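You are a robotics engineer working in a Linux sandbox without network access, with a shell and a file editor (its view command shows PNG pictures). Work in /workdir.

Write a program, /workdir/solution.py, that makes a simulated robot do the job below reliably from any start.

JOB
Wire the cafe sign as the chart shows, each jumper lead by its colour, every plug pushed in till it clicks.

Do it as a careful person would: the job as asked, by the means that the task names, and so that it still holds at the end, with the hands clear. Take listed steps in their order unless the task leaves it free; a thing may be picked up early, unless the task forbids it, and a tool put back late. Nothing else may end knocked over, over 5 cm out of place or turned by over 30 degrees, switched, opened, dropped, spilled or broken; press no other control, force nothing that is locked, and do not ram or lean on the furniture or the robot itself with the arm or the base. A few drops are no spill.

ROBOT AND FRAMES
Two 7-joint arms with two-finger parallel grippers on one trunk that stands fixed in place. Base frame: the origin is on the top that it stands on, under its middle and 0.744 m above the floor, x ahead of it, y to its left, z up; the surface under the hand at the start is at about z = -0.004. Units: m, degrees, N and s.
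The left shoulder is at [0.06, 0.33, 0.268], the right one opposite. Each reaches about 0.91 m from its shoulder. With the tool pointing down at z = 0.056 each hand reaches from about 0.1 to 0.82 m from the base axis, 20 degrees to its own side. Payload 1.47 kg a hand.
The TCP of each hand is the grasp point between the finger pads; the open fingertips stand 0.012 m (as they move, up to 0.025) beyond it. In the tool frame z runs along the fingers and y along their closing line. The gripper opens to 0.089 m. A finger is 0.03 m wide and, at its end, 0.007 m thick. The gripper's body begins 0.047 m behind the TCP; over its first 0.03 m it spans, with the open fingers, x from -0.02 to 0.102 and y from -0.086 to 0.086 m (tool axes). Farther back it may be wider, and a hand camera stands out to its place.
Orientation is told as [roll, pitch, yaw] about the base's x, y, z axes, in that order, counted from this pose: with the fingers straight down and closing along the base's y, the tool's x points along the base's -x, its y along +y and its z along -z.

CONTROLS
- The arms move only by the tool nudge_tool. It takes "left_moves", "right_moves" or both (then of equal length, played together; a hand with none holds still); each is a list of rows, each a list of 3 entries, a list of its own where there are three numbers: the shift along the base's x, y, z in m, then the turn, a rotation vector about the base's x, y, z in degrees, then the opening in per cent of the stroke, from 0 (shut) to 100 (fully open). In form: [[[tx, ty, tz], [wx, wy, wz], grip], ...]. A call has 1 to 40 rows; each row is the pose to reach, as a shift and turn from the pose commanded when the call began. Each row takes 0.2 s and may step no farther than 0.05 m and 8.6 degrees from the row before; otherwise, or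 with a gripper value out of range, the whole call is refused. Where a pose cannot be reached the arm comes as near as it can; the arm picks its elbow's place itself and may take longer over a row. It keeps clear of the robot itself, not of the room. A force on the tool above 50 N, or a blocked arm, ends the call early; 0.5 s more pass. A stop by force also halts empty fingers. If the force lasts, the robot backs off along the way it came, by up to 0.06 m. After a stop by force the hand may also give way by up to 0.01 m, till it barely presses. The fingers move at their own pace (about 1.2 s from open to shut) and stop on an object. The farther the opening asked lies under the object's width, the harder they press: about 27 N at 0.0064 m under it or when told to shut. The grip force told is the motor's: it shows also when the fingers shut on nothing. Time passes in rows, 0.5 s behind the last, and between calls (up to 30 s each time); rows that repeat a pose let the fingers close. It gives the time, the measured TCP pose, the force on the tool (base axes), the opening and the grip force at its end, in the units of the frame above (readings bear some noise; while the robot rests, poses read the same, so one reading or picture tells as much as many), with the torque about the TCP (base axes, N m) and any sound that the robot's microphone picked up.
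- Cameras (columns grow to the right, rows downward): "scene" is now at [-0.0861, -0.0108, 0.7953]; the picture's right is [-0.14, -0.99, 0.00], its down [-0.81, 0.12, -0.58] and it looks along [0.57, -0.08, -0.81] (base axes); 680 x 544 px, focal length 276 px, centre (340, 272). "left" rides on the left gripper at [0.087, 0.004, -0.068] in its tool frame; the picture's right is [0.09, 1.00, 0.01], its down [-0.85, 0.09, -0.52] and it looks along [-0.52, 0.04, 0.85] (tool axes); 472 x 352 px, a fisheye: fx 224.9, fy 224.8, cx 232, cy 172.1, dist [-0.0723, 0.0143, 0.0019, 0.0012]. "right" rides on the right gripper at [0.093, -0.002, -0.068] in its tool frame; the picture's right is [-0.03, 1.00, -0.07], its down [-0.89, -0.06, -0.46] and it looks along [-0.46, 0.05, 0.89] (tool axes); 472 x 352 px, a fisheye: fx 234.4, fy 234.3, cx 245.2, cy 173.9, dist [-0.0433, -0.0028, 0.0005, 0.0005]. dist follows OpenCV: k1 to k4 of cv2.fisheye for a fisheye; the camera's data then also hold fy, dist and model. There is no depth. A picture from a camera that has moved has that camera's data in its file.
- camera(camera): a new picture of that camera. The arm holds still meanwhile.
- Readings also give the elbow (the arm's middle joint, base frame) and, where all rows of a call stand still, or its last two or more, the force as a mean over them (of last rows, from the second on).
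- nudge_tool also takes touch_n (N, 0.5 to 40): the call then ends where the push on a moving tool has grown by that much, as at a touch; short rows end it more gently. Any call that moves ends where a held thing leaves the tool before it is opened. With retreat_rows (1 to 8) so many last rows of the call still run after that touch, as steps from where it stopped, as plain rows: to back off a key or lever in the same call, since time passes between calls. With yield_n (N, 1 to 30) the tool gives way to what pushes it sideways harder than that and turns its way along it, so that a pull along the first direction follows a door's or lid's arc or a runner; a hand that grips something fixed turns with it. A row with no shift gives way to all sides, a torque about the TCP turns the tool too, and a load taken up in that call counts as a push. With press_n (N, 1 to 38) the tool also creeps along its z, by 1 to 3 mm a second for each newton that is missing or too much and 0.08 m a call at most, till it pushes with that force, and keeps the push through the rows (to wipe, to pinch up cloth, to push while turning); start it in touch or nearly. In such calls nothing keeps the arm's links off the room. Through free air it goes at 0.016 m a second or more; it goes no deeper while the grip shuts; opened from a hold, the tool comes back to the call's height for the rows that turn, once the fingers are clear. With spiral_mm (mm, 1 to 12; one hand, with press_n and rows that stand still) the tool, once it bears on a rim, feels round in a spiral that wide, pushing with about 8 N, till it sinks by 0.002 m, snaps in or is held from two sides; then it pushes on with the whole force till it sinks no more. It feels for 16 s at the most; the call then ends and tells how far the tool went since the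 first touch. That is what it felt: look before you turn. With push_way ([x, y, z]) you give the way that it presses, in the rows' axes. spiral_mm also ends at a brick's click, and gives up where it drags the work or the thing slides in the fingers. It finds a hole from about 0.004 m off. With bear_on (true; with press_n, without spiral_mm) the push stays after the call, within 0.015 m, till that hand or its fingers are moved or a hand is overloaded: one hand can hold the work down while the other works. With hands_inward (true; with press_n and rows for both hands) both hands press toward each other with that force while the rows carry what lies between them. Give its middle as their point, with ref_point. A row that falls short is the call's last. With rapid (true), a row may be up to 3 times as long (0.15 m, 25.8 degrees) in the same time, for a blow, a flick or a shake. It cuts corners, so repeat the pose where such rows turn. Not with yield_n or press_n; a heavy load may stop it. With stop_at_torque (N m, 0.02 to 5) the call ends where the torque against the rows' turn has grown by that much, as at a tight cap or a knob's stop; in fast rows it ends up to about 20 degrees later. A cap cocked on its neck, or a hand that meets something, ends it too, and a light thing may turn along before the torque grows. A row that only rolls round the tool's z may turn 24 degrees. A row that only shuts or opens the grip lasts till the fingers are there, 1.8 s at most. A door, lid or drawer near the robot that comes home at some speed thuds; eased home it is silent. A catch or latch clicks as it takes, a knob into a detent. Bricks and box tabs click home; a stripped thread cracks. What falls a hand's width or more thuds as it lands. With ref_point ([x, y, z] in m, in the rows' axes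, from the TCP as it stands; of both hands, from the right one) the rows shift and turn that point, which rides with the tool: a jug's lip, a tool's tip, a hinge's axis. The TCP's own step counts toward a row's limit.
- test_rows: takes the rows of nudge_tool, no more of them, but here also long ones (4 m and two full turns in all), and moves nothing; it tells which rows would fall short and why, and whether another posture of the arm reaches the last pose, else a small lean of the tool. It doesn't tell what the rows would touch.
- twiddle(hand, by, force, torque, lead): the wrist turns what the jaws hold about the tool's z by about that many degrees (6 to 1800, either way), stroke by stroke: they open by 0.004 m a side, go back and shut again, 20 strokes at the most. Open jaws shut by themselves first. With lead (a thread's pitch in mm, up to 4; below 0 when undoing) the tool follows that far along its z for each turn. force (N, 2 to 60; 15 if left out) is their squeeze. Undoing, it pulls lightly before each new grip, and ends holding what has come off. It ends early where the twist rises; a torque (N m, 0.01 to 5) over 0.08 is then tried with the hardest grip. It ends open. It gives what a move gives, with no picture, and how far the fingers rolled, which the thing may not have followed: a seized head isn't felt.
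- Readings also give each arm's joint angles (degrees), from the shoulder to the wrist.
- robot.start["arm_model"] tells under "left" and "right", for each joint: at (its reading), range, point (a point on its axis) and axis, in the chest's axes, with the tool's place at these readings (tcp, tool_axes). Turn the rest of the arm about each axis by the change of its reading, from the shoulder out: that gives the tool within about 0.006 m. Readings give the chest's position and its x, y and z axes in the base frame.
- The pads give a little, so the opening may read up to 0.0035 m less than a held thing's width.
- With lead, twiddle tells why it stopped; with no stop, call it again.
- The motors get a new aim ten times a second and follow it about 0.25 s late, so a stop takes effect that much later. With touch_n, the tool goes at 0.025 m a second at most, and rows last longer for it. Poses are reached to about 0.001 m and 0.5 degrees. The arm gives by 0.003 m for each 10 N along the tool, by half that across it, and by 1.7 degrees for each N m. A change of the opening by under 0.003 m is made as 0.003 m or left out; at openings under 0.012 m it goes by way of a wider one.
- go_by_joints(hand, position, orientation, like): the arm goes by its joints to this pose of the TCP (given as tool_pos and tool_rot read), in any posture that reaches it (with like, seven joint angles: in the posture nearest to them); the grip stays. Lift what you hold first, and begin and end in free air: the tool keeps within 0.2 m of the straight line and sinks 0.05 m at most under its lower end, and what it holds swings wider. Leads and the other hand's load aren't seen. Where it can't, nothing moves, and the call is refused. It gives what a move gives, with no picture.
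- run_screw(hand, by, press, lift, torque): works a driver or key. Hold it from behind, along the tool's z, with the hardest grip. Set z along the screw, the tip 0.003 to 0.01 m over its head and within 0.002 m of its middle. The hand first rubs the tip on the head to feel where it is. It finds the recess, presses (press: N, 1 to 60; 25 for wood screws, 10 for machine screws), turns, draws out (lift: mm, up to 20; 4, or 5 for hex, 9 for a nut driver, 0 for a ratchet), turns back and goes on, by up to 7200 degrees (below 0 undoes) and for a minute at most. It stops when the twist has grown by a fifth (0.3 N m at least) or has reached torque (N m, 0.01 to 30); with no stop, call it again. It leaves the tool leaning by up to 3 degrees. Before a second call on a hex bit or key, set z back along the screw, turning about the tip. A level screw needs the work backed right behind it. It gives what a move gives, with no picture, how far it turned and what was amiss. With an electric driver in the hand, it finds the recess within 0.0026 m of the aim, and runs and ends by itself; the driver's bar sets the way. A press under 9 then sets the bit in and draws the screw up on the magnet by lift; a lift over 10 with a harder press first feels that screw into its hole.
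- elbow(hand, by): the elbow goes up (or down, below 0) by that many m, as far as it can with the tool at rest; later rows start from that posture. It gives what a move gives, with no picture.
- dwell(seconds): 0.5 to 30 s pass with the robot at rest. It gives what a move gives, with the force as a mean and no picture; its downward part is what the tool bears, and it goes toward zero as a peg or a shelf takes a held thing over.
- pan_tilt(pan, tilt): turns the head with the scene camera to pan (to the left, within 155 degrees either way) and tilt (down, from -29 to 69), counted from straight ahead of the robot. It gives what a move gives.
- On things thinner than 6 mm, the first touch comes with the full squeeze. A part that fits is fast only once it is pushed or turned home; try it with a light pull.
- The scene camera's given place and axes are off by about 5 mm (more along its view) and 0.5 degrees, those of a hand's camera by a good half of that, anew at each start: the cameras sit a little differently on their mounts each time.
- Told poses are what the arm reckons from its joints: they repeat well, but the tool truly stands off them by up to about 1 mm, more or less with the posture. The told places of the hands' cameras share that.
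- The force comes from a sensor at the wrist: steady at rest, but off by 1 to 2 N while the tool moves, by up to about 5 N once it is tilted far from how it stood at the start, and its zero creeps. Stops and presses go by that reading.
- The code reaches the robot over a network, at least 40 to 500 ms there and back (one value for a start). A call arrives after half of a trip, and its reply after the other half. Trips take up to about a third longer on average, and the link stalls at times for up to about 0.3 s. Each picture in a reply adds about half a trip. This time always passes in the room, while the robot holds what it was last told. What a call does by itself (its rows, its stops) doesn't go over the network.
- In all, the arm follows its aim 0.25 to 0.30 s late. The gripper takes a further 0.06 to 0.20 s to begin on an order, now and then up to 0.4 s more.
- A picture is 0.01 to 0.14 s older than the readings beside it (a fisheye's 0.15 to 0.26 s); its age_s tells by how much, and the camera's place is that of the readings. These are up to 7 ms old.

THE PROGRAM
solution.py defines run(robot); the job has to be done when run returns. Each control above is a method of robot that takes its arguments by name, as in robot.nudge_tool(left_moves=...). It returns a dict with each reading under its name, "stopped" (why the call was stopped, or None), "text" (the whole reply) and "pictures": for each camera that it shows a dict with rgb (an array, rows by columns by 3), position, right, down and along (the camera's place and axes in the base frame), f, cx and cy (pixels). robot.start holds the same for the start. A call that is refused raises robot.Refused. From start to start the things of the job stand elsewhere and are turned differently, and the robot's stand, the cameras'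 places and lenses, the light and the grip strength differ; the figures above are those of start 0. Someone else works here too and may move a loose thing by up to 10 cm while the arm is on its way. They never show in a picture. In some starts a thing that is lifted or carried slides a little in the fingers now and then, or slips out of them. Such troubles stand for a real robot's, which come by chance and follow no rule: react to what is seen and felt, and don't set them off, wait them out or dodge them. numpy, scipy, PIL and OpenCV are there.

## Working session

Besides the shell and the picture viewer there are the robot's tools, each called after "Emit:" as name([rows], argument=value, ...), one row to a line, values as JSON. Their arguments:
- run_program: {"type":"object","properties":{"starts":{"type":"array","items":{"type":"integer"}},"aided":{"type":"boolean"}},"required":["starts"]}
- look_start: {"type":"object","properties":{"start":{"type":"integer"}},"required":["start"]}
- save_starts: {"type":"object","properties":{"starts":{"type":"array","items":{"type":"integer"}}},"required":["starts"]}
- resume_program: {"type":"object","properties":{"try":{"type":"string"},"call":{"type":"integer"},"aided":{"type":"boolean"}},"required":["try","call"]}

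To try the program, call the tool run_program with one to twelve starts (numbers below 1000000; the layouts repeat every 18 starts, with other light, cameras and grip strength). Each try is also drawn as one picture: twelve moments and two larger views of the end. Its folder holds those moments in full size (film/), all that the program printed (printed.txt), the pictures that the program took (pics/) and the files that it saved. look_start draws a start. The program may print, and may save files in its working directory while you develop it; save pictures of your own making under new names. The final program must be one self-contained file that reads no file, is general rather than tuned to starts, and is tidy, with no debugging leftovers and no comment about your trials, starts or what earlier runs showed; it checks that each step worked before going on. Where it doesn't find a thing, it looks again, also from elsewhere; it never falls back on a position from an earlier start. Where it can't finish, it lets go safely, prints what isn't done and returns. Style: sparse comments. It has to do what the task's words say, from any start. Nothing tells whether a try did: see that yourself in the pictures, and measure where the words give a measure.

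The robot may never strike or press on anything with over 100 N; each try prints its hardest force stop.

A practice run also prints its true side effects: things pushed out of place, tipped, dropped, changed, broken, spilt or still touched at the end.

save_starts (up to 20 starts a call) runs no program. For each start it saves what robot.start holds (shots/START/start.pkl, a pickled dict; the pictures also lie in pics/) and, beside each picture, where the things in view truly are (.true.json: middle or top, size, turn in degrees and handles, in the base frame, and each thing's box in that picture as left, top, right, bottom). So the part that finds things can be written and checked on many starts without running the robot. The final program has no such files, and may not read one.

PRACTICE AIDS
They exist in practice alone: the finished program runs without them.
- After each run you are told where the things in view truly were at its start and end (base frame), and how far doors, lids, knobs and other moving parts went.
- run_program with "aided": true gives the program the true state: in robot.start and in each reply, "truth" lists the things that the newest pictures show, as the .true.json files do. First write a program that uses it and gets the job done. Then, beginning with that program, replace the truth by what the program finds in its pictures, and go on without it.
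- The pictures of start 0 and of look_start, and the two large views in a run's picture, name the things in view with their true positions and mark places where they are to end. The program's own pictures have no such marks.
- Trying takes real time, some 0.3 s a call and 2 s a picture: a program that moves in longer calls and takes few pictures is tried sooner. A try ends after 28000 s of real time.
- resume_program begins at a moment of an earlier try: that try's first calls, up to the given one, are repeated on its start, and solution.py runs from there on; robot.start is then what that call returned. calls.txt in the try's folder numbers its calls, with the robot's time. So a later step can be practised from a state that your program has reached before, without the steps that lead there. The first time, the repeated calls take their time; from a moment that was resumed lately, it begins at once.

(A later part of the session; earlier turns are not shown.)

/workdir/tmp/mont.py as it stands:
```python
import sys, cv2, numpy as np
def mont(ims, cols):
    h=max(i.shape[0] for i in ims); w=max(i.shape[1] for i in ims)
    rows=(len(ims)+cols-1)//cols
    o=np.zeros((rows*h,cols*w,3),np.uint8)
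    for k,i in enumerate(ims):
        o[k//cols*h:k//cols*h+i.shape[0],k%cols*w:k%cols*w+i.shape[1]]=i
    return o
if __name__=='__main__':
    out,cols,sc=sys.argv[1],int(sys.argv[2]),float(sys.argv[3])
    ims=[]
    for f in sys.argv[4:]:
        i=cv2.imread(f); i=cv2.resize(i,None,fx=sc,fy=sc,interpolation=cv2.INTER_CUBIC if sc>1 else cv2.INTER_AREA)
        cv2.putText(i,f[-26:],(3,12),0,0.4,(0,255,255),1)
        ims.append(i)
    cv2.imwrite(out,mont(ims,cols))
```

View /workdir/tmp/sc0.png

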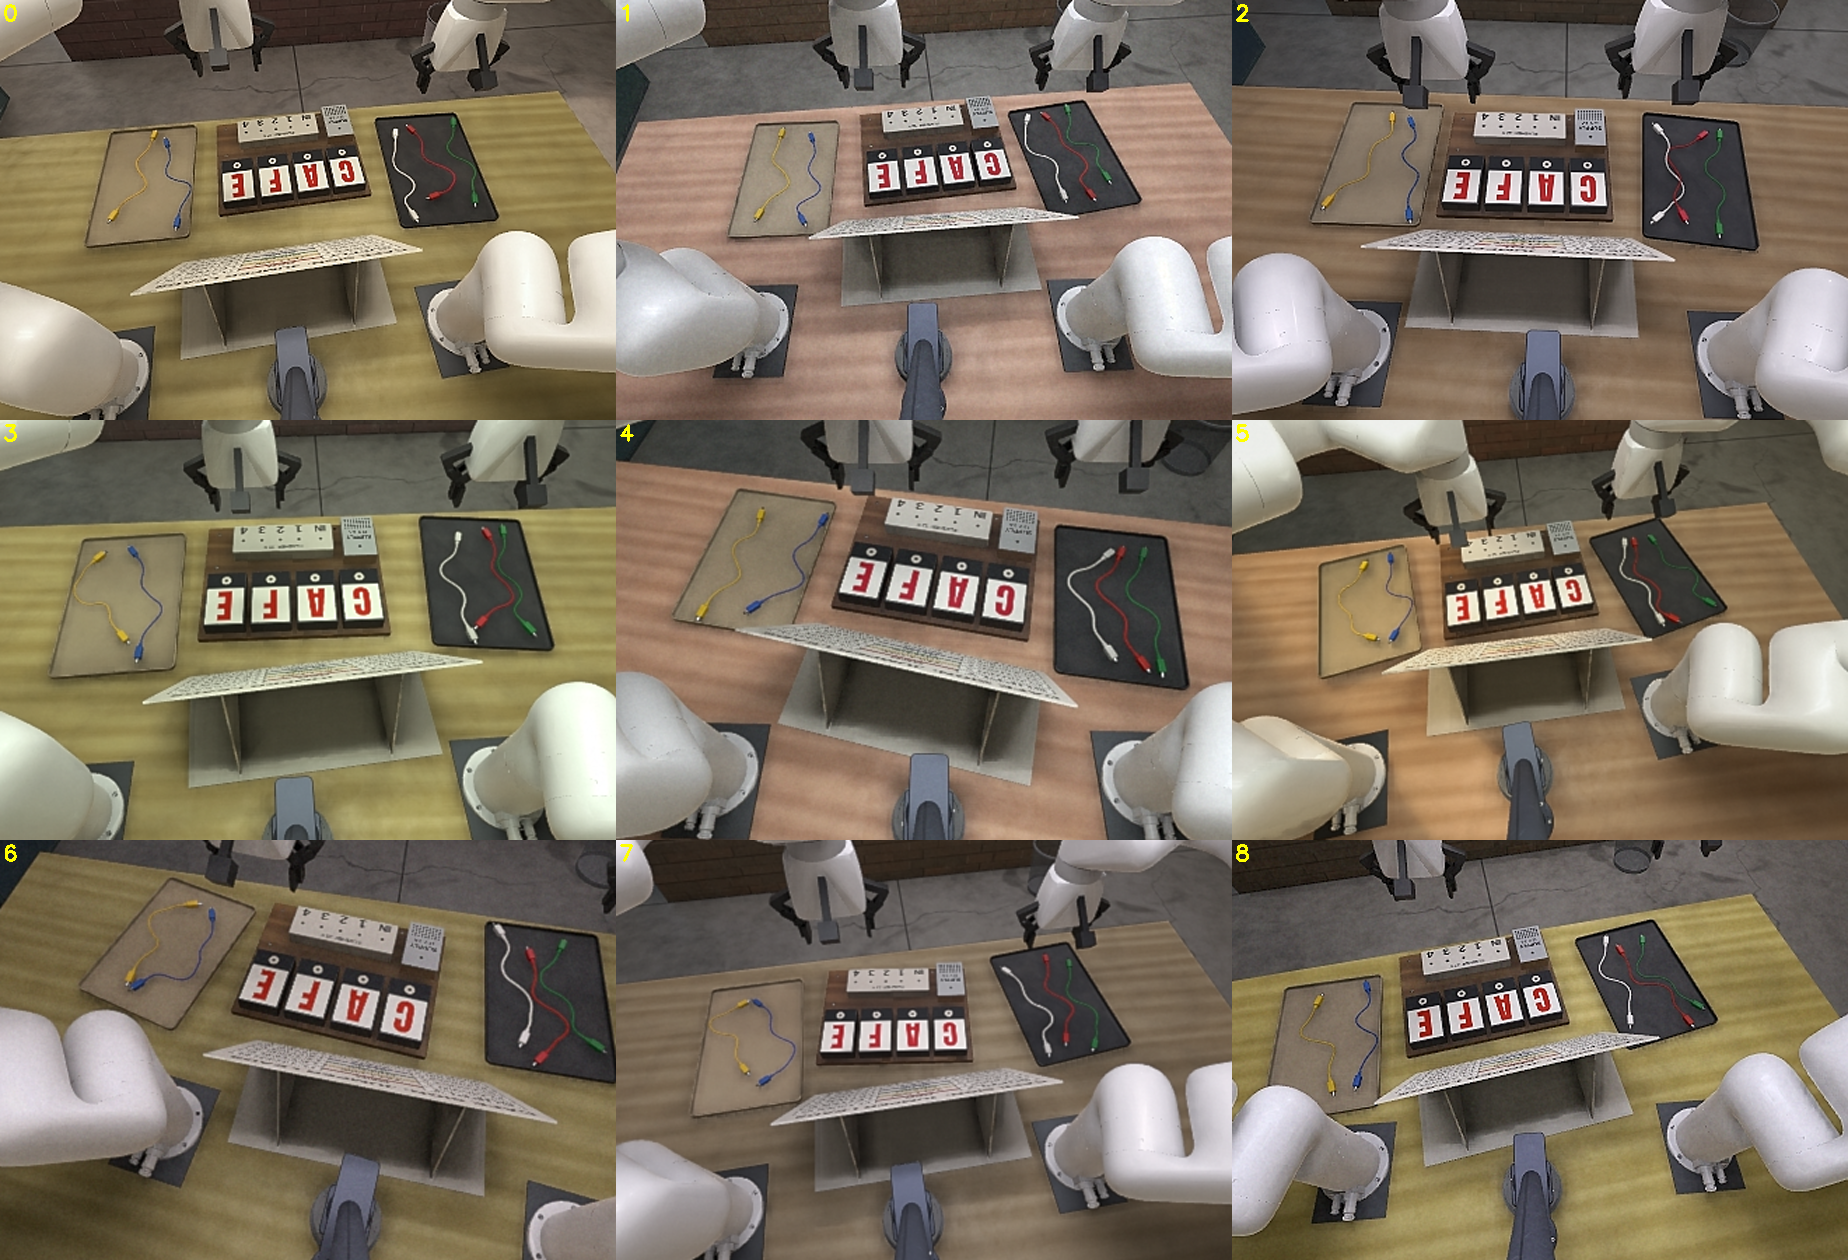

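View /workdir/tmp/sc1.png

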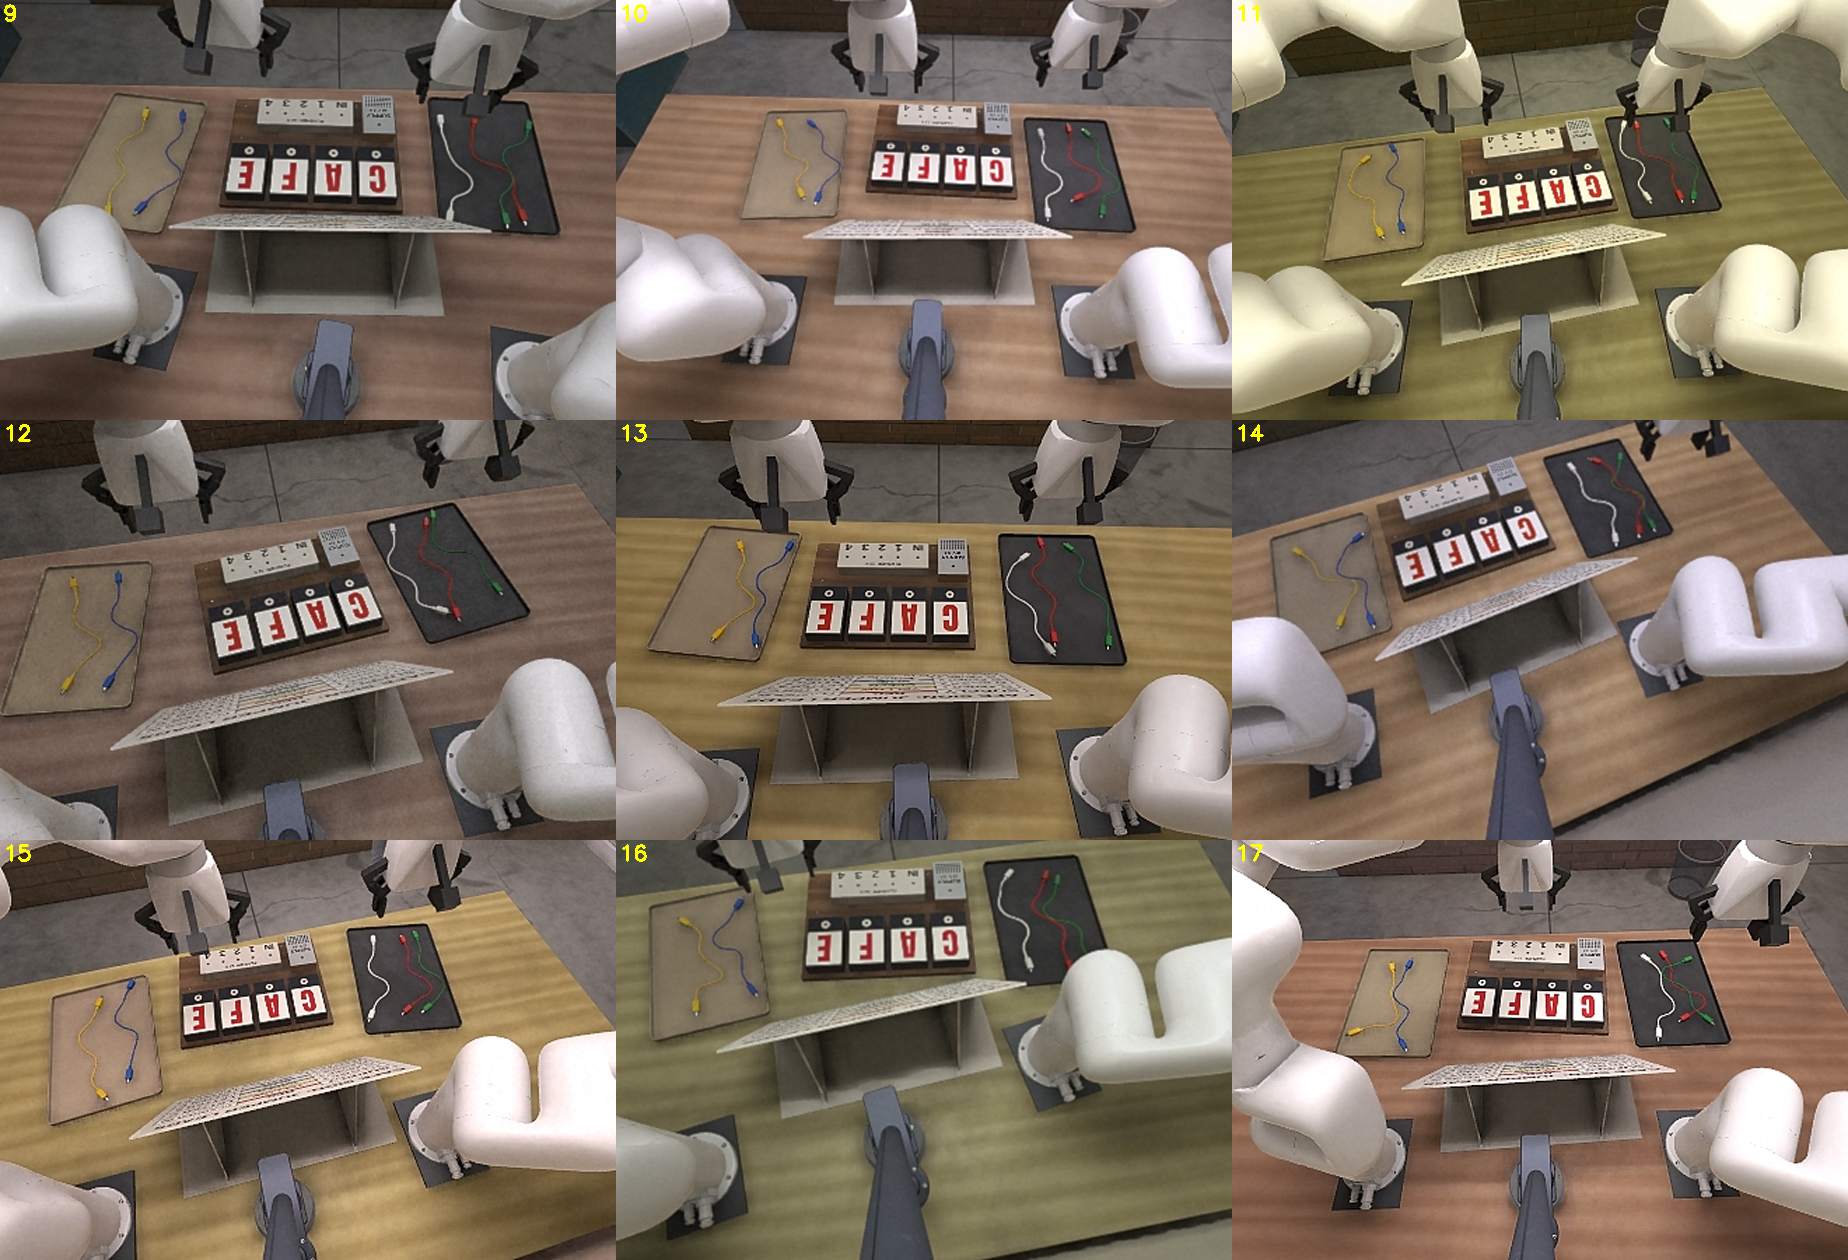

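```bash
cd /workdir && python3 tmp/mont.py tmp/hl.png 4 1 $(for s in 0 1 2 3 4 5 6 7; do echo shots/$s/pics/000_left.png shots/$s/pics/000_right.png; done); python3 - <<'E'
import json,pickle,collections
for s in range(18):
    d=pickle.load(open(f'shots/{s}/start.pkl','rb'))
    print(s,d['left_tool_pos'],d['left_tool_rot'],d['right_tool_pos'],d['right_tool_rot'],d['left_joint angles'],d['right_joint angles'],d['head pan, tilt'],d['chest position'])
    names={}
    for c in ['scene','left','right']:
        for t in json.load(open(f'shots/{s}/pics/000_{c}.true.json'))['things']:
            if 'jumper' not in t['name']: names[t['name']]=t
    for n,t in names.items(): print('    ',t)
    print('    ',{k:(v['rgb'].shape,v['f'],v.get('dist')) for k,v in d['pictures'].items()})
E
```

```text
0 [0.4595, 0.0519, 0.3571] [0.0, 0.0, 0.0] [0.4108, -0.3411, 0.3097] [-0.1, -0.1, 0.0] [25.6, 2.1, 9.5, 93.4, -0.3, 84.6, -144.9] [68.7, -46.3, -48.8, 125.4, -33.1, 89.3, -149.2] [-8.3, 54.5] [-0.0, 0.0, 0.268]
     {'name': 'black parts tray', 'centre': [0.434, -0.399, 0.003], 'size': [0.23, 0.335, 0.014], 'yaw': 87.0, 'tilt': 0, 'foot_top_z': [-0.004, 0.01], 'box': [116, 32, 274, 220]}
     {'scene': ((544, 680, 3), 276.2, None), 'right': ((352, 472, 3), 234.4, array([-0.0433, -0.0028,  0.0005,  0.0005])), 'left': ((352, 472, 3), 224.9, array([-0.0723,  0.0143,  0.0019,  0.0012]))}
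1 [0.3849, 0.073, 0.3484] [0.0, 0.0, 0.0] [0.4242, -0.2773, 0.2961] [0.0, 0.0, 0.0] [36.6, -12.5, 1.5, 110.3, 0.3, 82.1, -142.0] [82.7, -45.5, -53.4, 124.6, -35.0, 87.2, -138.8] [-1.0, 57.3] [-0.0, -0.0001, 0.2679]
     {'name': 'black parts tray', 'centre': [0.464, -0.385, -0.001], 'size': [0.23, 0.335, 0.014], 'yaw': 100.0, 'tilt': 0, 'foot_top_z': [-0.008, 0.006], 'box': [61, 9, 234, 209]}
     {'scene': ((544, 680, 3), 266.6, None), 'right': ((352, 472, 3), 239.4, array([-0.0765,  0.0079,  0.0016,  0.0018])), 'left': ((352, 472, 3), 235.0, array([-0.0582,  0.0003,  0.0006,  0.0019]))}
2 [0.3565, 0.1618, 0.3361] [0.0, 0.0, 0.0] [0.3588, -0.1568, 0.352] [0.0, 0.0, 0.0] [63.3, -30.4, -25.3, 124.3, -12.6, 83.8, -137.6] [61.3, -28.5, -23.3, 120.8, -10.9, 85.7, -138.6] [1.7, 56.2] [-0.0001, 0.0001, 0.2681]
     {'name': 'wiring chart', 'centre': [0.19, 0.038, 0.13], 'size': [0.42, 0.193, 0.265], 'yaw': 89.0, 'tilt': 0, 'foot_top_z': [-0.003, 0.263], 'box': [170, -86, 488, 110]}
     {'scene': ((544, 680, 3), 303.8, None), 'right': ((352, 472, 3), 250.4, array([-0.081 , -0.0061,  0.0006,  0.0017])), 'left': ((352, 472, 3), 228.0, array([-0.0608,  0.0109,  0.0032,  0.0014]))}
3 [0.4603, 0.0517, 0.2701] [0.1, 0.0, 0.1] [0.4002, -0.3058, 0.3153] [0.1, 0.1, 0.0] [25.0, 2.2, 10.0, 107.5, -0.5, 70.5, -144.7] [78.2, -51.2, -48.4, 125.3, -35.7, 93.5, -139.5] [-3.9, 55.2] [-0.0002, 0.0001, 0.268]
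     {'name': 'cafe sign board', 'centre': [0.494, -0.016, 0.02], 'size': [0.372, 0.284, 0.047], 'yaw': 89.0, 'tilt': 0, 'foot_top_z': [-0.003, 0.044], 'box': [276, 71, 438, 227]}
     {'scene': ((544, 680, 3), 334.2, None), 'right': ((352, 472, 3), 229.3, array([-0.0587,  0.0067, -0.0007,  0.0016])), 'left': ((352, 472, 3), 254.0, array([-0.1005, -0.0069, -0.002 ,  0.001 ]))}
4 [0.3839, 0.0786, 0.3239] [0.0, 0.0, 0.0] [0.4046, -0.225, 0.3118] [0.0, -0.1, 0.1] [48.4, -13.7, -9.3, 115.3, -2.2, 78.2, -140.2] [64.5, -30.8, -37.1, 125.2, -18.3, 80.7, -145.5] [1.2, 58.1] [0.0001, -0.0001, 0.268]
     {'name': 'wiring chart', 'centre': [0.192, 0.027, 0.127], 'size': [0.42, 0.193, 0.265], 'yaw': 78.0, 'tilt': 0, 'foot_top_z': [-0.006, 0.259], 'box': [253, -60, 469, 126]}
     {'scene': ((544, 680, 3), 342.8, None), 'right': ((352, 472, 3), 234.2, array([-0.0591, -0.005 , -0.0009,  0.0012])), 'left': ((352, 472, 3), 223.7, array([-0.0514,  0.0024,  0.0002,  0.0009]))}
5 [0.3904, 0.0344, 0.2861] [0.0, 0.0, 0.1] [0.367, -0.2822, 0.3069] [-0.2, -0.2, 0.0] [38.1, -6.8, 3.5, 114.8, 0.4, 71.9, -138.5] [60.4, -44.2, -36.0, 132.7, -24.5, 85.9, -145.2] [-11.4, 57.5] [-0.0, -0.0, 0.268]
     {'name': 'wiring chart', 'centre': [0.19, -0.031, 0.131], 'size': [0.42, 0.193, 0.265], 'yaw': 86.0, 'tilt': 0, 'foot_top_z': [-0.001, 0.264], 'box': [252, -55, 466, 127]}
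     {'scene': ((544, 680, 3), 257.7, None), 'right': ((352, 472, 3), 224.8, array([-0.0588,  0.0101,  0.0023,  0.0003])), 'left': ((352, 472, 3), 225.9, array([-0.0538, -0.0012,  0.0036,  0.0004]))}
6 [0.325, 0.2189, 0.3581] [0.0, 0.0, 0.0] [0.55, -0.3299, 0.2169] [-0.1, -0.2, 0.0] [48.9, -39.0, -17.1, 127.5, -10.6, 90.3, -144.5] [104.8, -39.1, -88.4, 111.0, -40.9, 74.7, -150.4] [16.7, 60.1] [-0.0001, 0.0001, 0.2681]
     {'name': 'black parts tray', 'centre': [0.502, -0.272, 0.004], 'size': [0.23, 0.335, 0.014], 'yaw': 96.0, 'tilt': 0, 'foot_top_z': [-0.003, 0.011], 'box': [163, -54, 425, 196]}
     {'scene': ((544, 680, 3), 337.0, None), 'right': ((352, 472, 3), 239.4, array([-0.0829, -0.0053, -0.0001,  0.0019])), 'left': ((352, 472, 3), 248.6, array([-0.0844,  0.0059, -0.0014,  0.0013]))}
7 [0.3875, 0.0573, 0.3507] [0.0, 0.0, 0.0] [0.4135, -0.3377, 0.2471] [-0.1, -0.1, 0.0] [34.7, -10.1, 4.6, 107.6, 0.8, 82.4, -140.9] [70.0, -48.0, -54.8, 133.8, -38.1, 81.1, -146.6] [-8.6, 55.6] [0.0003, -0.0, 0.2681]
     {'name': 'black parts tray', 'centre': [0.432, -0.415, 0.003], 'size': [0.23, 0.335, 0.014], 'yaw': 95.0, 'tilt': 0, 'foot_top_z': [-0.004, 0.01], 'box': [110, 23, 293, 228]}
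     {'scene': ((544, 680, 3), 282.5, None), 'right': ((352, 472, 3), 230.7, array([-0.0526, -0.0051, -0.0002,  0.0004])), 'left': ((352, 472, 3), 219.7, array([-0.0428,  0.0031,  0.0013,  0.0022]))}
8 [0.4701, 0.1624, 0.2968] [-0.1, 0.0, 0.1] [0.5495, -0.3309, 0.2968] [0.0, 0.0, -0.2] [107.2, -29.8, -69.6, 111.8, -28.1, 80.6, -134.6] [104.2, -35.9, -82.8, 101.0, -35.7, 85.3, -153.4] [-4.4, 58.8] [0.0001, 0.0, 0.2679]
     {'name': 'cafe sign board', 'centre': [0.447, 0.097, 0.02], 'size': [0.368, 0.281, 0.046], 'yaw': 100.0, 'tilt': 0, 'foot_top_z': [-0.003, 0.044], 'box': [313, -59, 482, 139]}
     {'scene': ((544, 680, 3), 279.6, None), 'right': ((352, 472, 3), 218.9, array([-0.0207,  0.0103,  0.0023,  0.0012])), 'left': ((352, 472, 3), 219.3, array([-0.0429,  0.0059,  0.0011,  0.0013]))}
9 [0.3369, 0.1991, 0.3527] [0.0, 0.0, -0.1] [0.3722, -0.1224, 0.303] [0.1, -0.1, 0.0] [53.7, -35.9, -19.5, 126.1, -11.3, 88.2, -142.0] [54.9, -21.5, -17.9, 124.8, -6.7, 75.7, -140.1] [10.6, 57.7] [-0.0001, 0.0002, 0.2681]
     {'name': 'wiring chart', 'centre': [0.203, 0.038, 0.13], 'size': [0.42, 0.193, 0.265], 'yaw': 99.0, 'tilt': 0, 'foot_top_z': [-0.003, 0.262], 'box': [85, -46, 486, 133]}
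     {'scene': ((544, 680, 3), 314.5, None), 'right': ((352, 472, 3), 229.8, array([-0.0767,  0.0116, -0.0034,  0.0007])), 'left': ((352, 472, 3), 225.9, array([-0.0556,  0.0012, -0.0007,  0.0008]))}
10 [0.3834, 0.0786, 0.3379] [0.0, 0.0, 0.0] [0.4574, -0.2559, 0.2879] [0.0, -0.1, 0.1] [43.7, -13.5, -5.1, 113.0, -1.2, 80.4, -141.1] [89.2, -38.6, -60.6, 119.9, -33.3, 82.8, -140.5] [2.1, 57.0] [-0.0, 0.0, 0.268]
     {'name': 'black parts tray', 'centre': [0.436, -0.364, -0.002], 'size': [0.23, 0.335, 0.014], 'yaw': 89.0, 'tilt': 0, 'foot_top_z': [-0.009, 0.005], 'box': [36, -25, 225, 183]}
     {'scene': ((544, 680, 3), 265.9, None), 'right': ((352, 472, 3), 253.9, array([-0.1002,  0.0019, -0.0038,  0.002 ])), 'left': ((352, 472, 3), 226.6, array([-0.066 ,  0.0046,  0.0013,  0.0013]))}
11 [0.372, 0.1229, 0.3151] [0.0, 0.0, 0.0] [0.3902, -0.2474, 0.2744] [0.0, 0.1, 0.0] [43.3, -20.6, -8.1, 122.9, -2.9, 77.5, -143.6] [62.7, -36.0, -38.6, 133.7, -22.0, 76.9, -144.9] [-2.7, 55.2] [-0.0, 0.0, 0.2682]
     {'name': 'black parts tray', 'centre': [0.486, -0.351, -0.002], 'size': [0.23, 0.335, 0.014], 'yaw': 94.0, 'tilt': 0, 'foot_top_z': [-0.009, 0.005], 'box': [107, 65, 275, 258]}
     {'scene': ((544, 680, 3), 261.7, None), 'right': ((352, 472, 3), 245.4, array([-0.0722, -0.0101,  0.0051,  0.0011])), 'left': ((352, 472, 3), 229.2, array([-0.0544, -0.0006,  0.0011,  0.0016]))}
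12 [0.3794, 0.0968, 0.3491] [0.0, 0.0, 0.0] [0.4094, -0.3329, 0.3322] [0.1, 0.0, 0.0] [48.7, -16.3, -10.6, 113.5, -3.0, 82.5, -141.0] [75.4, -49.5, -48.8, 121.3, -35.0, 95.2, -144.8] [-10.5, 54.6] [0.0001, -0.0001, 0.268]
     {'name': 'black parts tray', 'centre': [0.478, -0.407, 0.004], 'size': [0.23, 0.335, 0.014], 'yaw': 97.0, 'tilt': 0, 'foot_top_z': [-0.003, 0.011], 'box': [124, 51, 279, 227]}
     {'scene': ((544, 680, 3), 331.1, None), 'right': ((352, 472, 3), 223.9, array([-0.0542,  0.0189,  0.0035,  0.0013])), 'left': ((352, 472, 3), 236.4, array([-0.051 ,  0.0172,  0.0007,  0.0013]))}
13 [0.3652, 0.1412, 0.3416] [0.0, 0.0, 0.0] [0.3922, -0.2454, 0.3034] [0.0, 0.0, 0.0] [44.4, -23.5, -10.0, 120.8, -4.0, 82.4, -144.3] [63.3, -35.5, -37.3, 129.0, -20.9, 81.2, -145.2] [-4.0, 55.1] [0.0, 0.0001, 0.2679]
     {'name': 'black parts tray', 'centre': [0.432, -0.331, 0.001], 'size': [0.23, 0.335, 0.014], 'yaw': 85.0, 'tilt': 0, 'foot_top_z': [-0.006, 0.008], 'box': [78, 11, 245, 210]}
     {'scene': ((544, 680, 3), 318.1, None), 'right': ((352, 472, 3), 246.2, array([-0.0833, -0.0077, -0.0003,  0.0014])), 'left': ((352, 472, 3), 239.3, array([-0.0744, -0.0105, -0.0011,  0.0015]))}
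14 [0.5514, 0.0386, 0.2991] [0.0, 0.0, 0.0] [0.3312, -0.3813, 0.2986] [0.2, 0.0, -0.1] [5.3, 21.6, 32.7, 80.7, -11.6, 81.1, -142.1] [72.3, -74.4, -42.4, 134.9, -43.1, 108.1, -137.8] [-16.0, 64.8] [-0.0, -0.0001, 0.2678]
     {'name': 'cafe sign board', 'centre': [0.476, 0.011, 0.022], 'size': [0.375, 0.286, 0.047], 'yaw': 96.0, 'tilt': 0, 'foot_top_z': [-0.001, 0.046], 'box': [327, 124, 456, 264]}
     {'scene': ((544, 680, 3), 270.5, None), 'right': ((352, 472, 3), 223.6, array([-0.055 , -0.0036,  0.0059,  0.0022])), 'left': ((352, 472, 3), 241.5, array([-0.0766, -0.0079,  0.0022,  0.0011]))}
15 [0.3904, 0.0324, 0.3127] [0.0, 0.1, 0.1] [0.3501, -0.3025, 0.3498] [0.0, 0.0, 0.1] [38.1, -6.7, 3.6, 110.3, 0.5, 76.4, -138.3] [60.2, -47.8, -33.4, 127.3, -24.2, 94.8, -145.9] [-14.6, 57.0] [0.0, -0.0, 0.268]
     {'name': 'cafe sign board', 'centre': [0.502, -0.031, 0.014], 'size': [0.355, 0.271, 0.045], 'yaw': 86.0, 'tilt': 0, 'foot_top_z': [-0.009, 0.036], 'box': [285, 65, 442, 192]}
     {'scene': ((544, 680, 3), 278.6, None), 'right': ((352, 472, 3), 239.7, array([-0.0755, -0.0021,  0.0009,  0.0011])), 'left': ((352, 472, 3), 230.5, array([-0.0888,  0.0148, -0.0003,  0.0012]))}
16 [0.3884, 0.0482, 0.2854] [0.0, -0.1, 0.0] [0.3613, -0.3934, 0.3335] [0.0, 0.1, -0.1] [36.2, -8.8, 4.1, 117.0, 0.6, 71.7, -139.9] [70.7, -63.9, -43.9, 125.6, -40.3, 105.8, -145.1] [-18.5, 66.4] [0.0001, -0.0001, 0.2679]
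     {'name': 'wiring chart', 'centre': [0.183, -0.034, 0.127], 'size': [0.42, 0.193, 0.265], 'yaw': 85.0, 'tilt': 0, 'foot_top_z': [-0.006, 0.26], 'box': [285, -66, 480, 133]}
     {'scene': ((544, 680, 3), 303.2, None), 'right': ((352, 472, 3), 240.0, array([-0.0827,  0.0034,  0.0026,  0.0011])), 'left': ((352, 472, 3), 234.9, array([-0.0634,  0.0037,  0.    ,  0.0007]))}
17 [0.5051, 0.0035, 0.2695] [0.0, 0.0, 0.0] [0.3307, -0.3243, 0.3531] [0.0, 0.0, -0.1] [17.0, 15.8, 22.5, 91.4, -6.2, 74.0, -139.5] [58.5, -52.9, -32.2, 128.8, -25.4, 98.5, -146.2] [-1.9, 58.1] [-0.0, -0.0, 0.2681]
     {'name': 'cafe sign board', 'centre': [0.487, -0.009, 0.022], 'size': [0.376, 0.287, 0.047], 'yaw': 85.0, 'tilt': 0, 'foot_top_z': [-0.001, 0.046], 'box': [283, 111, 439, 250]}
     {'scene': ((544, 680, 3), 259.8, None), 'right': ((352, 472, 3), 248.1, array([-0.0799, -0.0067, -0.0039,  0.0015])), 'left': ((352, 472, 3), 244.7, array([-0.0915,  0.0079, -0.0004,  0.0005]))}
```

View /workdir/tmp/hl.png

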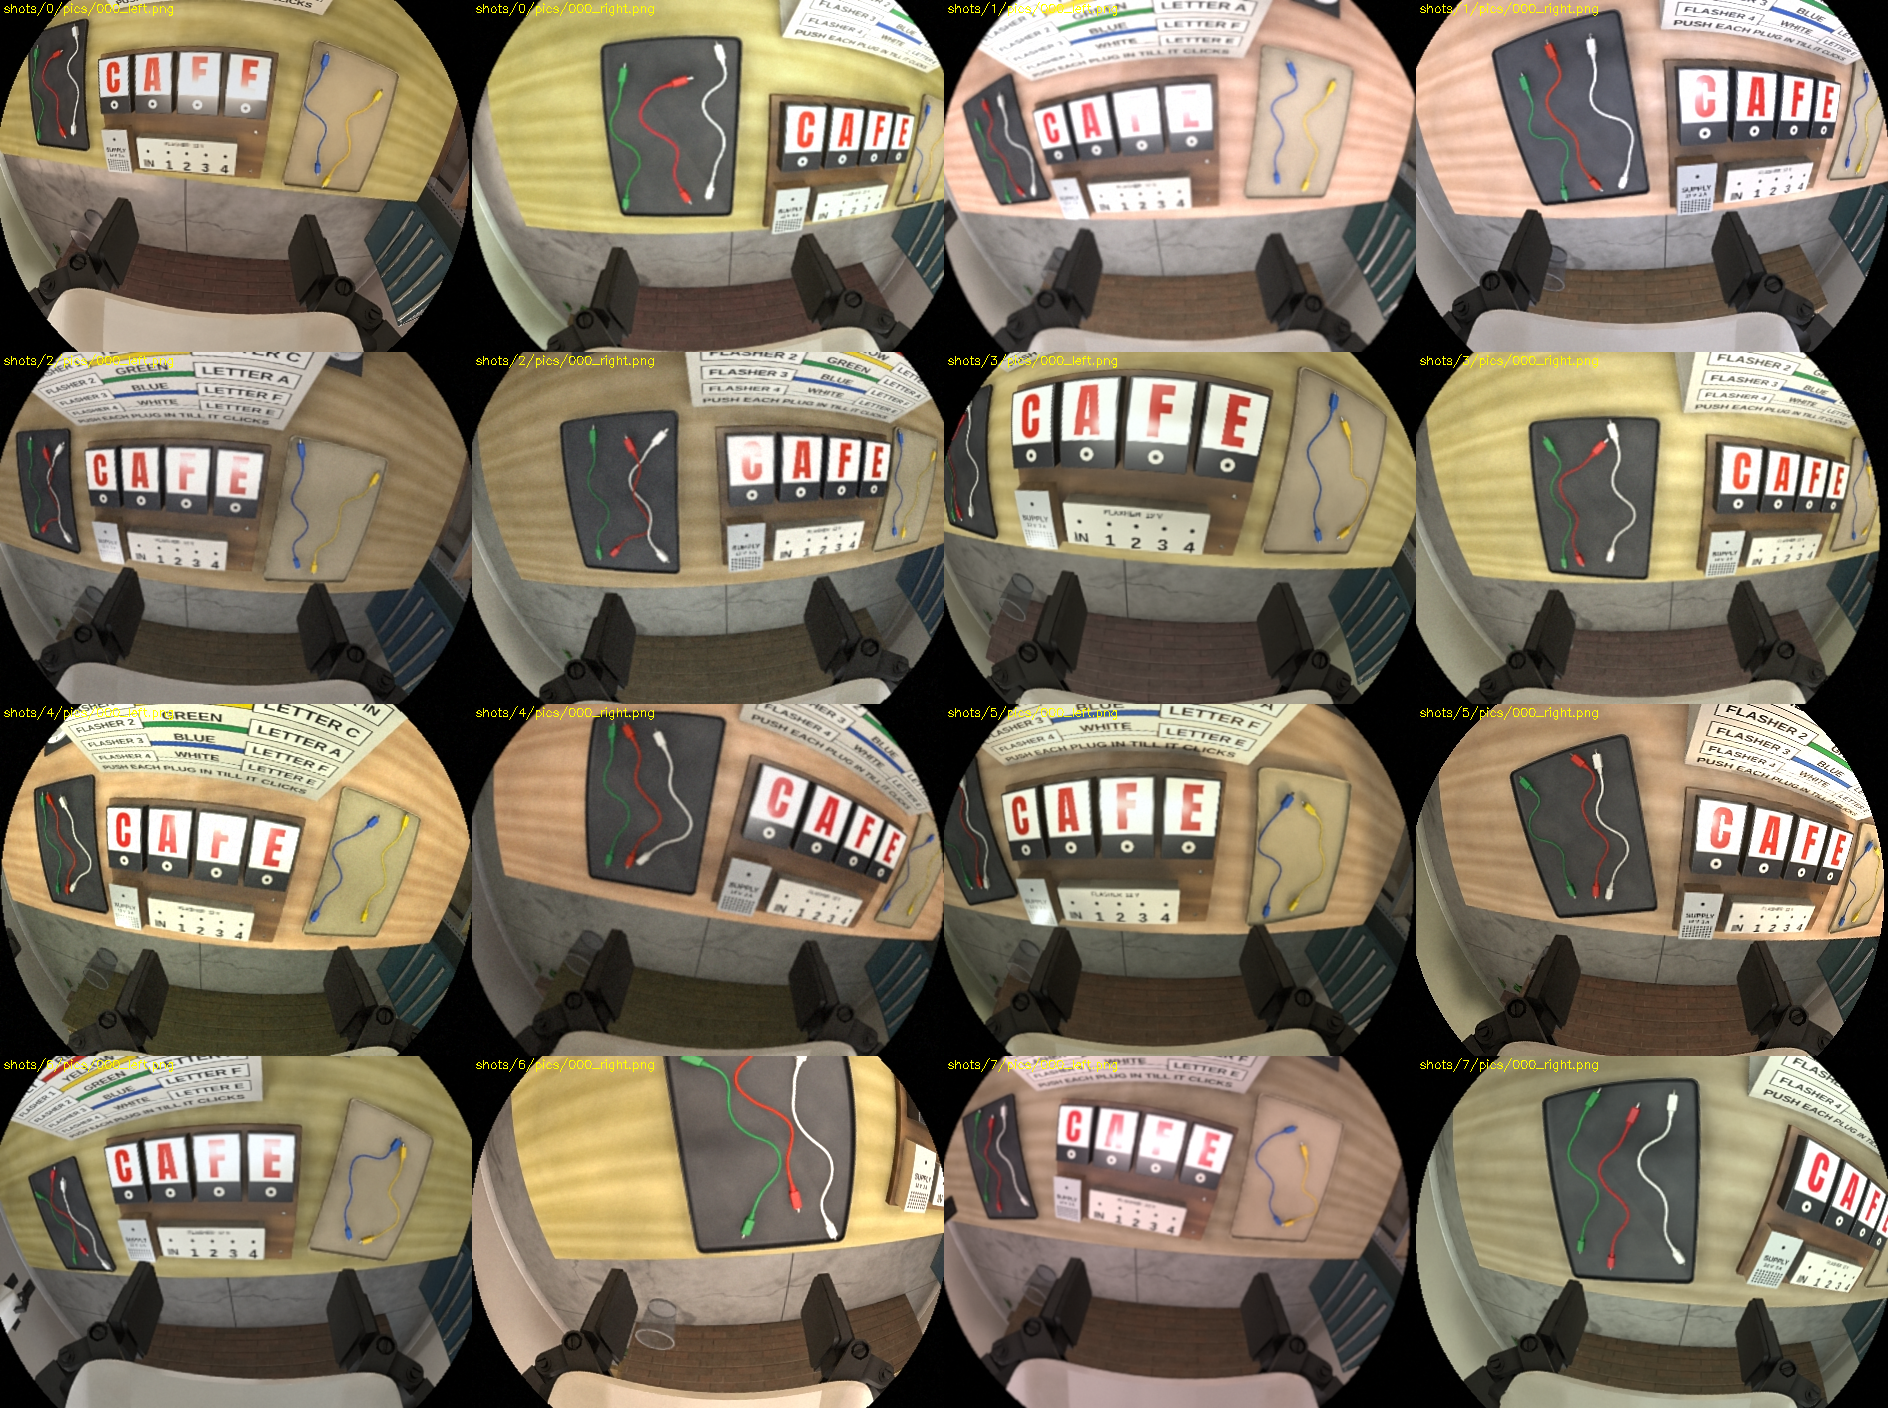

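```bash
cd /workdir && mkdir -p dev && cat > dev/base.py <<'E'
import numpy as np, cv2, pickle, time
from scipy.spatial.transform import Rotation as Rot
DOWN = np.diag([-1.0, 1.0, -1.0])
def rpy2R(r): return Rot.from_euler('xyz', r, degrees=True).as_matrix() @ DOWN
def R2rpy(R): return Rot.from_matrix(R @ DOWN).as_euler('xyz', degrees=True)
class Bot:
    def __init__(s, robot):
        s.r = robot; s.last = robot.start; s.grip = {h: min(100, s.last[h+'_opening']/0.0888*100) for h in ('left','right')}; s.n = 0
    def pose(s, h): return np.array(s.last[h+'_tool_pos']), rpy2R(s.last[h+'_tool_rot'])
    def upd(s, r):
        s.last = {**s.last, **r}; return r
    def move(s, h, p=None, R=None, grip=None, step=0.04, turn=7, hold=0, **kw):
        p0, R0 = s.pose(h)
        p = p0 if p is None else np.array(p, float); R = R0 if R is None else R
        if grip is not None: s.grip[h] = grip
        d = p - p0; w = Rot.from_matrix(R @ R0.T).as_rotvec(degrees=True)
        n = int(max(1, np.ceil(np.linalg.norm(d)/step), np.ceil(np.linalg.norm(w)/turn)))
        rows = [[(d*k/n).tolist(), (w*k/n).tolist(), float(s.grip[h])] for k in range(1, n+1)]
        rows += [rows[-1]]*hold
        r = s.upd(s.r.nudge_tool(**{h+'_moves': rows}, **kw))
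        p1, R1 = s.pose(h)
        print(h, 'to', p.round(4), 'err', (p1-p).round(4), np.degrees(Rot.from_matrix(R1@R.T).magnitude()).round(2), 'F', r[h+'_contact_force'], 'T', r[h+'_ft_torque'], 'op', r[h+'_opening'], r[h+'_grasp_force'], r['stopped'], r[h+'_joint angles'], list(r.get('pictures', {})))
        return r
    def joints(s, h, p, R, like=None):
        kw = {} if like is None else {'like': list(map(float, like))}
        r = s.upd(s.r.go_by_joints(hand=h, position=list(map(float, p)), orientation=R2rpy(R).tolist(), **kw))
        print(h, 'joints', r[h+'_tool_pos'], r[h+'_joint angles'], r['stopped'])
        return r
    def snap(s, cam, name=None):
        r = s.upd(s.r.camera(camera=cam)); pic = dict(r['pictures'][cam])
        pic['poses'] = {h: s.pose(h) for h in ('left', 'right')}; pic['truth'] = r.get('truth'); pic['cam'] = cam
        s.n += 1
        pickle.dump(pic, open(f'p{s.n:03d}_{name or cam}.pkl', 'wb'))
        return pic
E
cat > dev/e1.py <<'E'
def run(robot):
    b = Bot(robot)
    r = b.move('left', [0.47, 0.03, 0.25], rpy2R([0, 75, 0])); print(r['text']); print(r.keys())
    b.snap('left', 'chart'); print(b.last['text'])
    b.move('left', [0.55, 0.0, 0.22], rpy2R([0, 30, 0])); b.snap('left', 'board')
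    b.move('left', [0.58, 0.0, 0.11], rpy2R([0, 20, 0])); b.snap('left', 'board')
    b.move('left', [0.58, -0.1, 0.09], rpy2R([0, 0, 0])); b.snap('left', 'board')
    b.move('right', [0.36, -0.374, 0.05], rpy2R([0, 0, 0])); b.snap('right', 'plug')
    b.move('right', [0.36, -0.374, 0.05], rpy2R([0, 0, 0]), grip=14, hold=6); b.snap('right', 'plug')
    b.move('left', [0.55, 0.0, 0.25], rpy2R([0, 0, 0]))
    b.move('right', [0.45, -0.25, 0.2], rpy2R([0, 0, 0]))
    b.move('left', [0.48, -0.05, 0.22], rpy2R([-80, 0, 0])); b.snap('left', 'grip')
    b.snap('scene')
E
cat dev/base.py dev/e1.py > solution.py
```

```text
(no output)
```

Emit:
run_program(starts=[0], aided=true)

```text
start 0: the program ran to its end; ended at 21 s after 17 calls; force stops 0; side effects: none; picture: runs/002_start0/film.png
truly, at the start (base frame, m): red jumper lead middle [0.431, -0.412, 0.003]; red jumper plug middle [0.553, -0.383, 0.007], turned 114.0 degrees; red jumper plug middle [0.343, -0.374, 0.007], turned 13.0 degrees; yellow jumper lead middle [0.513, 0.329, 0.003]; yellow jumper plug middle [0.635, 0.301, 0.007], turned 74.0 degrees; yellow jumper plug middle [0.4, 0.375, 0.007], turned 62.0 degrees; green jumper lead middle [0.442, -0.482, 0.003]; green jumper plug middle [0.561, -0.504, 0.007], turned 71.0 degrees; green jumper plug middle [0.32, -0.467, 0.007], turned 74.0 degrees; blue jumper lead middle [0.481, 0.236, 0.003]; blue jumper plug middle [0.602, 0.267, 0.007], turned 104.0 degrees; blue jumper plug middle [0.36, 0.229, 0.007], turned 83.0 degrees; white jumper lead middle [0.42, -0.32, 0.003]; white jumper plug middle [0.547, -0.337, 0.007], turned 74.0 degrees; white jumper plug middle [0.299, -0.311, 0.007], turned 105.0 degrees; black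 parts tray middle [0.434, -0.399, 0.003], turned 87.0 degrees
truly, at the end (base frame, m): red jumper lead middle [0.431, -0.412, 0.003]; red jumper plug middle [0.553, -0.383, 0.007], turned 114.0 degrees; red jumper plug middle [0.343, -0.374, 0.007], turned 13.0 degrees; yellow jumper lead middle [0.513, 0.329, 0.003]; yellow jumper plug middle [0.635, 0.301, 0.007], turned 74.0 degrees; yellow jumper plug middle [0.4, 0.375, 0.007], turned 62.0 degrees; green jumper lead middle [0.442, -0.482, 0.003]; green jumper plug middle [0.561, -0.504, 0.007], turned 71.0 degrees; green jumper plug middle [0.32, -0.467, 0.007], turned 74.0 degrees; blue jumper lead middle [0.481, 0.236, 0.003]; blue jumper plug middle [0.602, 0.267, 0.007], turned 104.0 degrees; blue jumper plug middle [0.36, 0.229, 0.007], turned 83.0 degrees; white jumper lead middle [0.42, -0.32, 0.003]; white jumper plug middle [0.547, -0.337, 0.007], turned 74.0 degrees; white jumper plug middle [0.299, -0.311, 0.007], turned 105.0 degrees; cafe sign board middle [0.506, -0.046, 0.019], turned 91.0 degrees

right_ft_torque: [-0.02, -0.03, 0.0]
right_opening: 0.0888
right_grasp_force: 0.1
right_joint angles: [68.7, -46.4, -48.8, 125.4, -33.1, 89.2, -149.2]
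right_elbow: [0.0281, -0.5199, 0.4951]
left joints allow a turn about the tool's z of: [40.0, -310.0]
the left upper arm leant on something, up to 36 N
chest position: [-0.0, 0.0, 0.268]
chest axes: [[1.0, 0.0, 0.0001], [0.0, 1.0, 0.0002], [-0.0001, -0.0002, 1.0]]
head pan, tilt: [-8.3, 54.5]
hardest press of base, trunk or arm so far: 34 N
dict_keys(['stopped', 'text', 't', 'left_tool_pos', 'left_tool_rot', 'left_contact_force', 'left_ft_torque', 'left_opening', 'left_grasp_force', 'left_joint angles', 'left_elbow', 'left hand out of reach, approached as far as the arm can', 'right_tool_pos', 'right_tool_rot', 'right_contact_force', 'right_ft_torque', 'right_opening', 'right_grasp_force', 'right_joint angles', 'right_elbow', "left joints allow a turn about the tool's z of", 'the left upper arm leant on something, up to 36 N', 'chest position', 'chest axes', 'head pan, tilt', 'hardest press of base, trunk or arm so far', 'truth', 'pictures'])
taken
left to [0.55 0.   0.22] err [-0.0768  0.0344  0.0564] 18.7 F [-1.3, -0.8, 2.4] T [0.07, -0.39, -0.06] op 0.0888 0.2 None [20.6, 61.5, 16.4, 22.0, 16.2, 138.6, -137.4] []
left to [0.58 0.   0.11] err [ 0.0003  0.0001 -0.0011] 0.28 F [-0.7, -0.5, 1.3] T [0.06, -0.16, -0.02] op 0.0888 0.1 None [21.3, 54.6, 14.6, 54.6, -1.4, 89.1, -148.3] []
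left to [ 0.58 -0.1   0.09] err [ 0.0005 -0.0007  0.0012] 0.22 F [-0.2, 0.2, -0.4] T [-0.04, -0.03, 0.02] op 0.0888 0.2 None [32.4, 50.5, 11.9, 65.6, -10.1, 65.0, -135.7] []
right to [ 0.36  -0.374  0.05 ] err [-0.0005  0.0003  0.0002] 0.1 F [0.2, -0.2, 0.1] T [0.04, 0.02, 0.0] op 0.0888 0.1 None [65.2, -45.3, -82.4, 157.4, -63.2, 52.1, -143.6] []
right to [ 0.36  -0.374  0.05 ] err [ 0.001  -0.0002  0.    ] 0.22 F [-0.1, -0.1, 0.3] T [0.03, -0.02, 0.0] op 0.0119 0.2 None [65.5, -45.1, -82.6, 157.2, -63.2, 52.0, -143.5] []
left to [0.55 0.   0.25] err [ 0.      0.0002 -0.0009] 0.22 F [0.0, -0.2, -0.1] T [0.03, -0.01, 0.0] op 0.0888 0.1 None [24.8, 23.4, 11.7, 83.2, -4.9, 73.6, -143.1] []
right to [ 0.45 -0.25  0.2 ] err [-0.0002 -0.0009 -0.0007] 0.2 F [-0.2, 0.0, 0.2] T [0.0, -0.03, 0.0] op 0.0119 0.0 None [89.6, -37.6, -68.2, 131.8, -37.2, 69.1, -138.3] []
left to [ 0.48 -0.05  0.22] err [-0.0001  0.      0.0015] 0.58 F [-2.2, 2.0, -0.1] T [-0.12, -0.11, 0.35] op 0.0888 0.0 None [-50.4, 80.5, 85.6, 134.1, -2.4, 6.7, -174.6] []
```

```bash
cd /workdir; ls -R runs/002_start0; head -30 runs/002_start0/printed.txt; cat runs/002_start0/calls.txt | cut -c1-200; python3 tmp/mont.py tmp/a.png 3 1.4 runs/002_start0/pics/*left.png runs/002_start0/pics/*right.png
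```

```text
runs/002_start0:
calls.txt
film
film.png
p001_chart.pkl
p002_board.pkl
p003_board.pkl
p004_board.pkl
p005_plug.pkl
p006_plug.pkl
p007_grip.pkl
p008_scene.pkl
pics
printed.txt
solution.py

runs/002_start0/film:
00_0s.png
01_0s.png
02_6s.png
03_6s.png
04_12s.png
05_12s.png
06_17s.png
07_17s.png
08_21s.png
09_21s.png
10_21s.png
11_21s.png

runs/002_start0/pics:
000_left.json
000_left.png
000_right.json
000_right.png
000_scene.json
000_scene.png
002_left.json
002_left.png
004_left.json
004_left.png
007_left.json
007_left.png
009_left.json
009_left.png
011_right.json
011_right.png
014_right.json
014_right.png
019_left.json
019_left.png
020_scene.json
020_scene.png
left to [0.47 0.03 0.25] err [-0.0033  0.0072  0.034 ] 24.2 F [-0.7, -1.2, 2.8] T [0.11, -0.37, -0.11] op 0.0888 0.0 None [20.2, 61.8, 16.8, 21.3, 18.0, 140.6, -136.1] []
t: 2.2
left_tool_pos: [0.4667, 0.0372, 0.284]
left_tool_rot: [0.1, 50.8, 0.1]
left_contact_force: [-0.7, -1.2, 2.8]
left_ft_torque: [0.11, -0.37, -0.11]
left_opening: 0.0888
left_grasp_force: 0.0
left_joint angles: [20.2, 61.8, 16.8, 21.3, 18.0, 140.6, -136.1]
left_elbow: [0.3189, 0.2179, 0.362]
left hand out of reach, approached as far as the arm can: row 8 (row 8: the arm is stretched; short by 0.005 m and 3.0 degrees)
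right_tool_pos: [0.4107, -0.3411, 0.3095]
right_tool_rot: [-0.1, -0.2, 0.0]
right_contact_force: [-0.2, 0.1, 0.0]
right_ft_torque: [-0.02, -0.03, 0.0]
right_opening: 0.0888
right_grasp_force: 0.1
right_joint angles: [68.7, -46.4, -48.8, 125.4, -33.1, 89.2, -149.2]
right_elbow: [0.0281, -0.5199, 0.4951]
left joints allow a turn about the tool's z of: [40.0, -310.0]
the left upper arm leant on something, up to 36 N
chest position: [-0.0, 0.0, 0.268]
chest axes: [[1.0, 0.0, 0.0001], [0.0, 1.0, 0.0002], [-0.0001, -0.0002, 1.0]]
head pan, tilt: [-8.3, 54.5]
hardest press of base, trunk or arm so far: 34 N
dict_keys(['stopped', 'text', 't', 'left_tool_pos', 'left_tool_rot', 'left_contact_force', 'left_ft_torque', 'left_opening', 'left_grasp_force', 'left_joint angles', 'left_elbow', 'left hand out of reach, approached as far as the arm can', 'right_tool_pos', 'right_tool_rot', 'right_contact_force', 'right_ft_torque', 'right_opening', 'right_grasp_force', 'right_joint angles', 'right_elbow', "left joints allow a turn about the tool's z of", 'the left upper arm leant on something, up to 36 N', 'chest position', 'chest axes', 'head pan, tilt', 'hardest press of base, trunk or arm so far', 'truth', 'pictures'])
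taken
left to [0.55 0.   0.22] err [-0.0768  0.0344  0.0564] 18.7 F [-1.3, -0.8, 2.4] T [0.07, -0.39, -0.06] op 0.0888 0.2 None [20.6, 61.5, 16.4, 22.0, 16.2, 138.6, -137.4] []
left to [0.58 0.   0.11] err [ 0.0003  0.0001 -0.0011] 0.28 F [-0.7, -0.5, 1.3] T [0.06, -0.16, -0.02] op 0.0888 0.1 None [21.3, 54.6, 14.6, 54.6, -1.4, 89.1, -148.3] []
left to [ 0.58 -0.1   0.09] err [ 0.0005 -0.0007  0.0012] 0.22 F [-0.2, 0.2, -0.4] T [-0.04, -0.03, 0.02] op 0.0888 0.2 None [32.4, 50.5, 11.9, 65.6, -10.1, 65.0, -135.7] []
1 2.2 s nudge_tool
2 2.3 s camera
3 3.3 s nudge_tool
4 3.4 s camera
5 5.6 s nudge_tool
6 5.7 s camera
7 7.1 s nudge_tool
8 7.2 s camera
9 9.4 s nudge_tool
10 9.5 s camera
11 11.6 s nudge_tool
12 11.7 s camera
13 14.1 s nudge_tool
14 16.7 s nudge_tool
15 20.6 s nudge_tool
16 20.8 s camera
17 20.9 s camera
```

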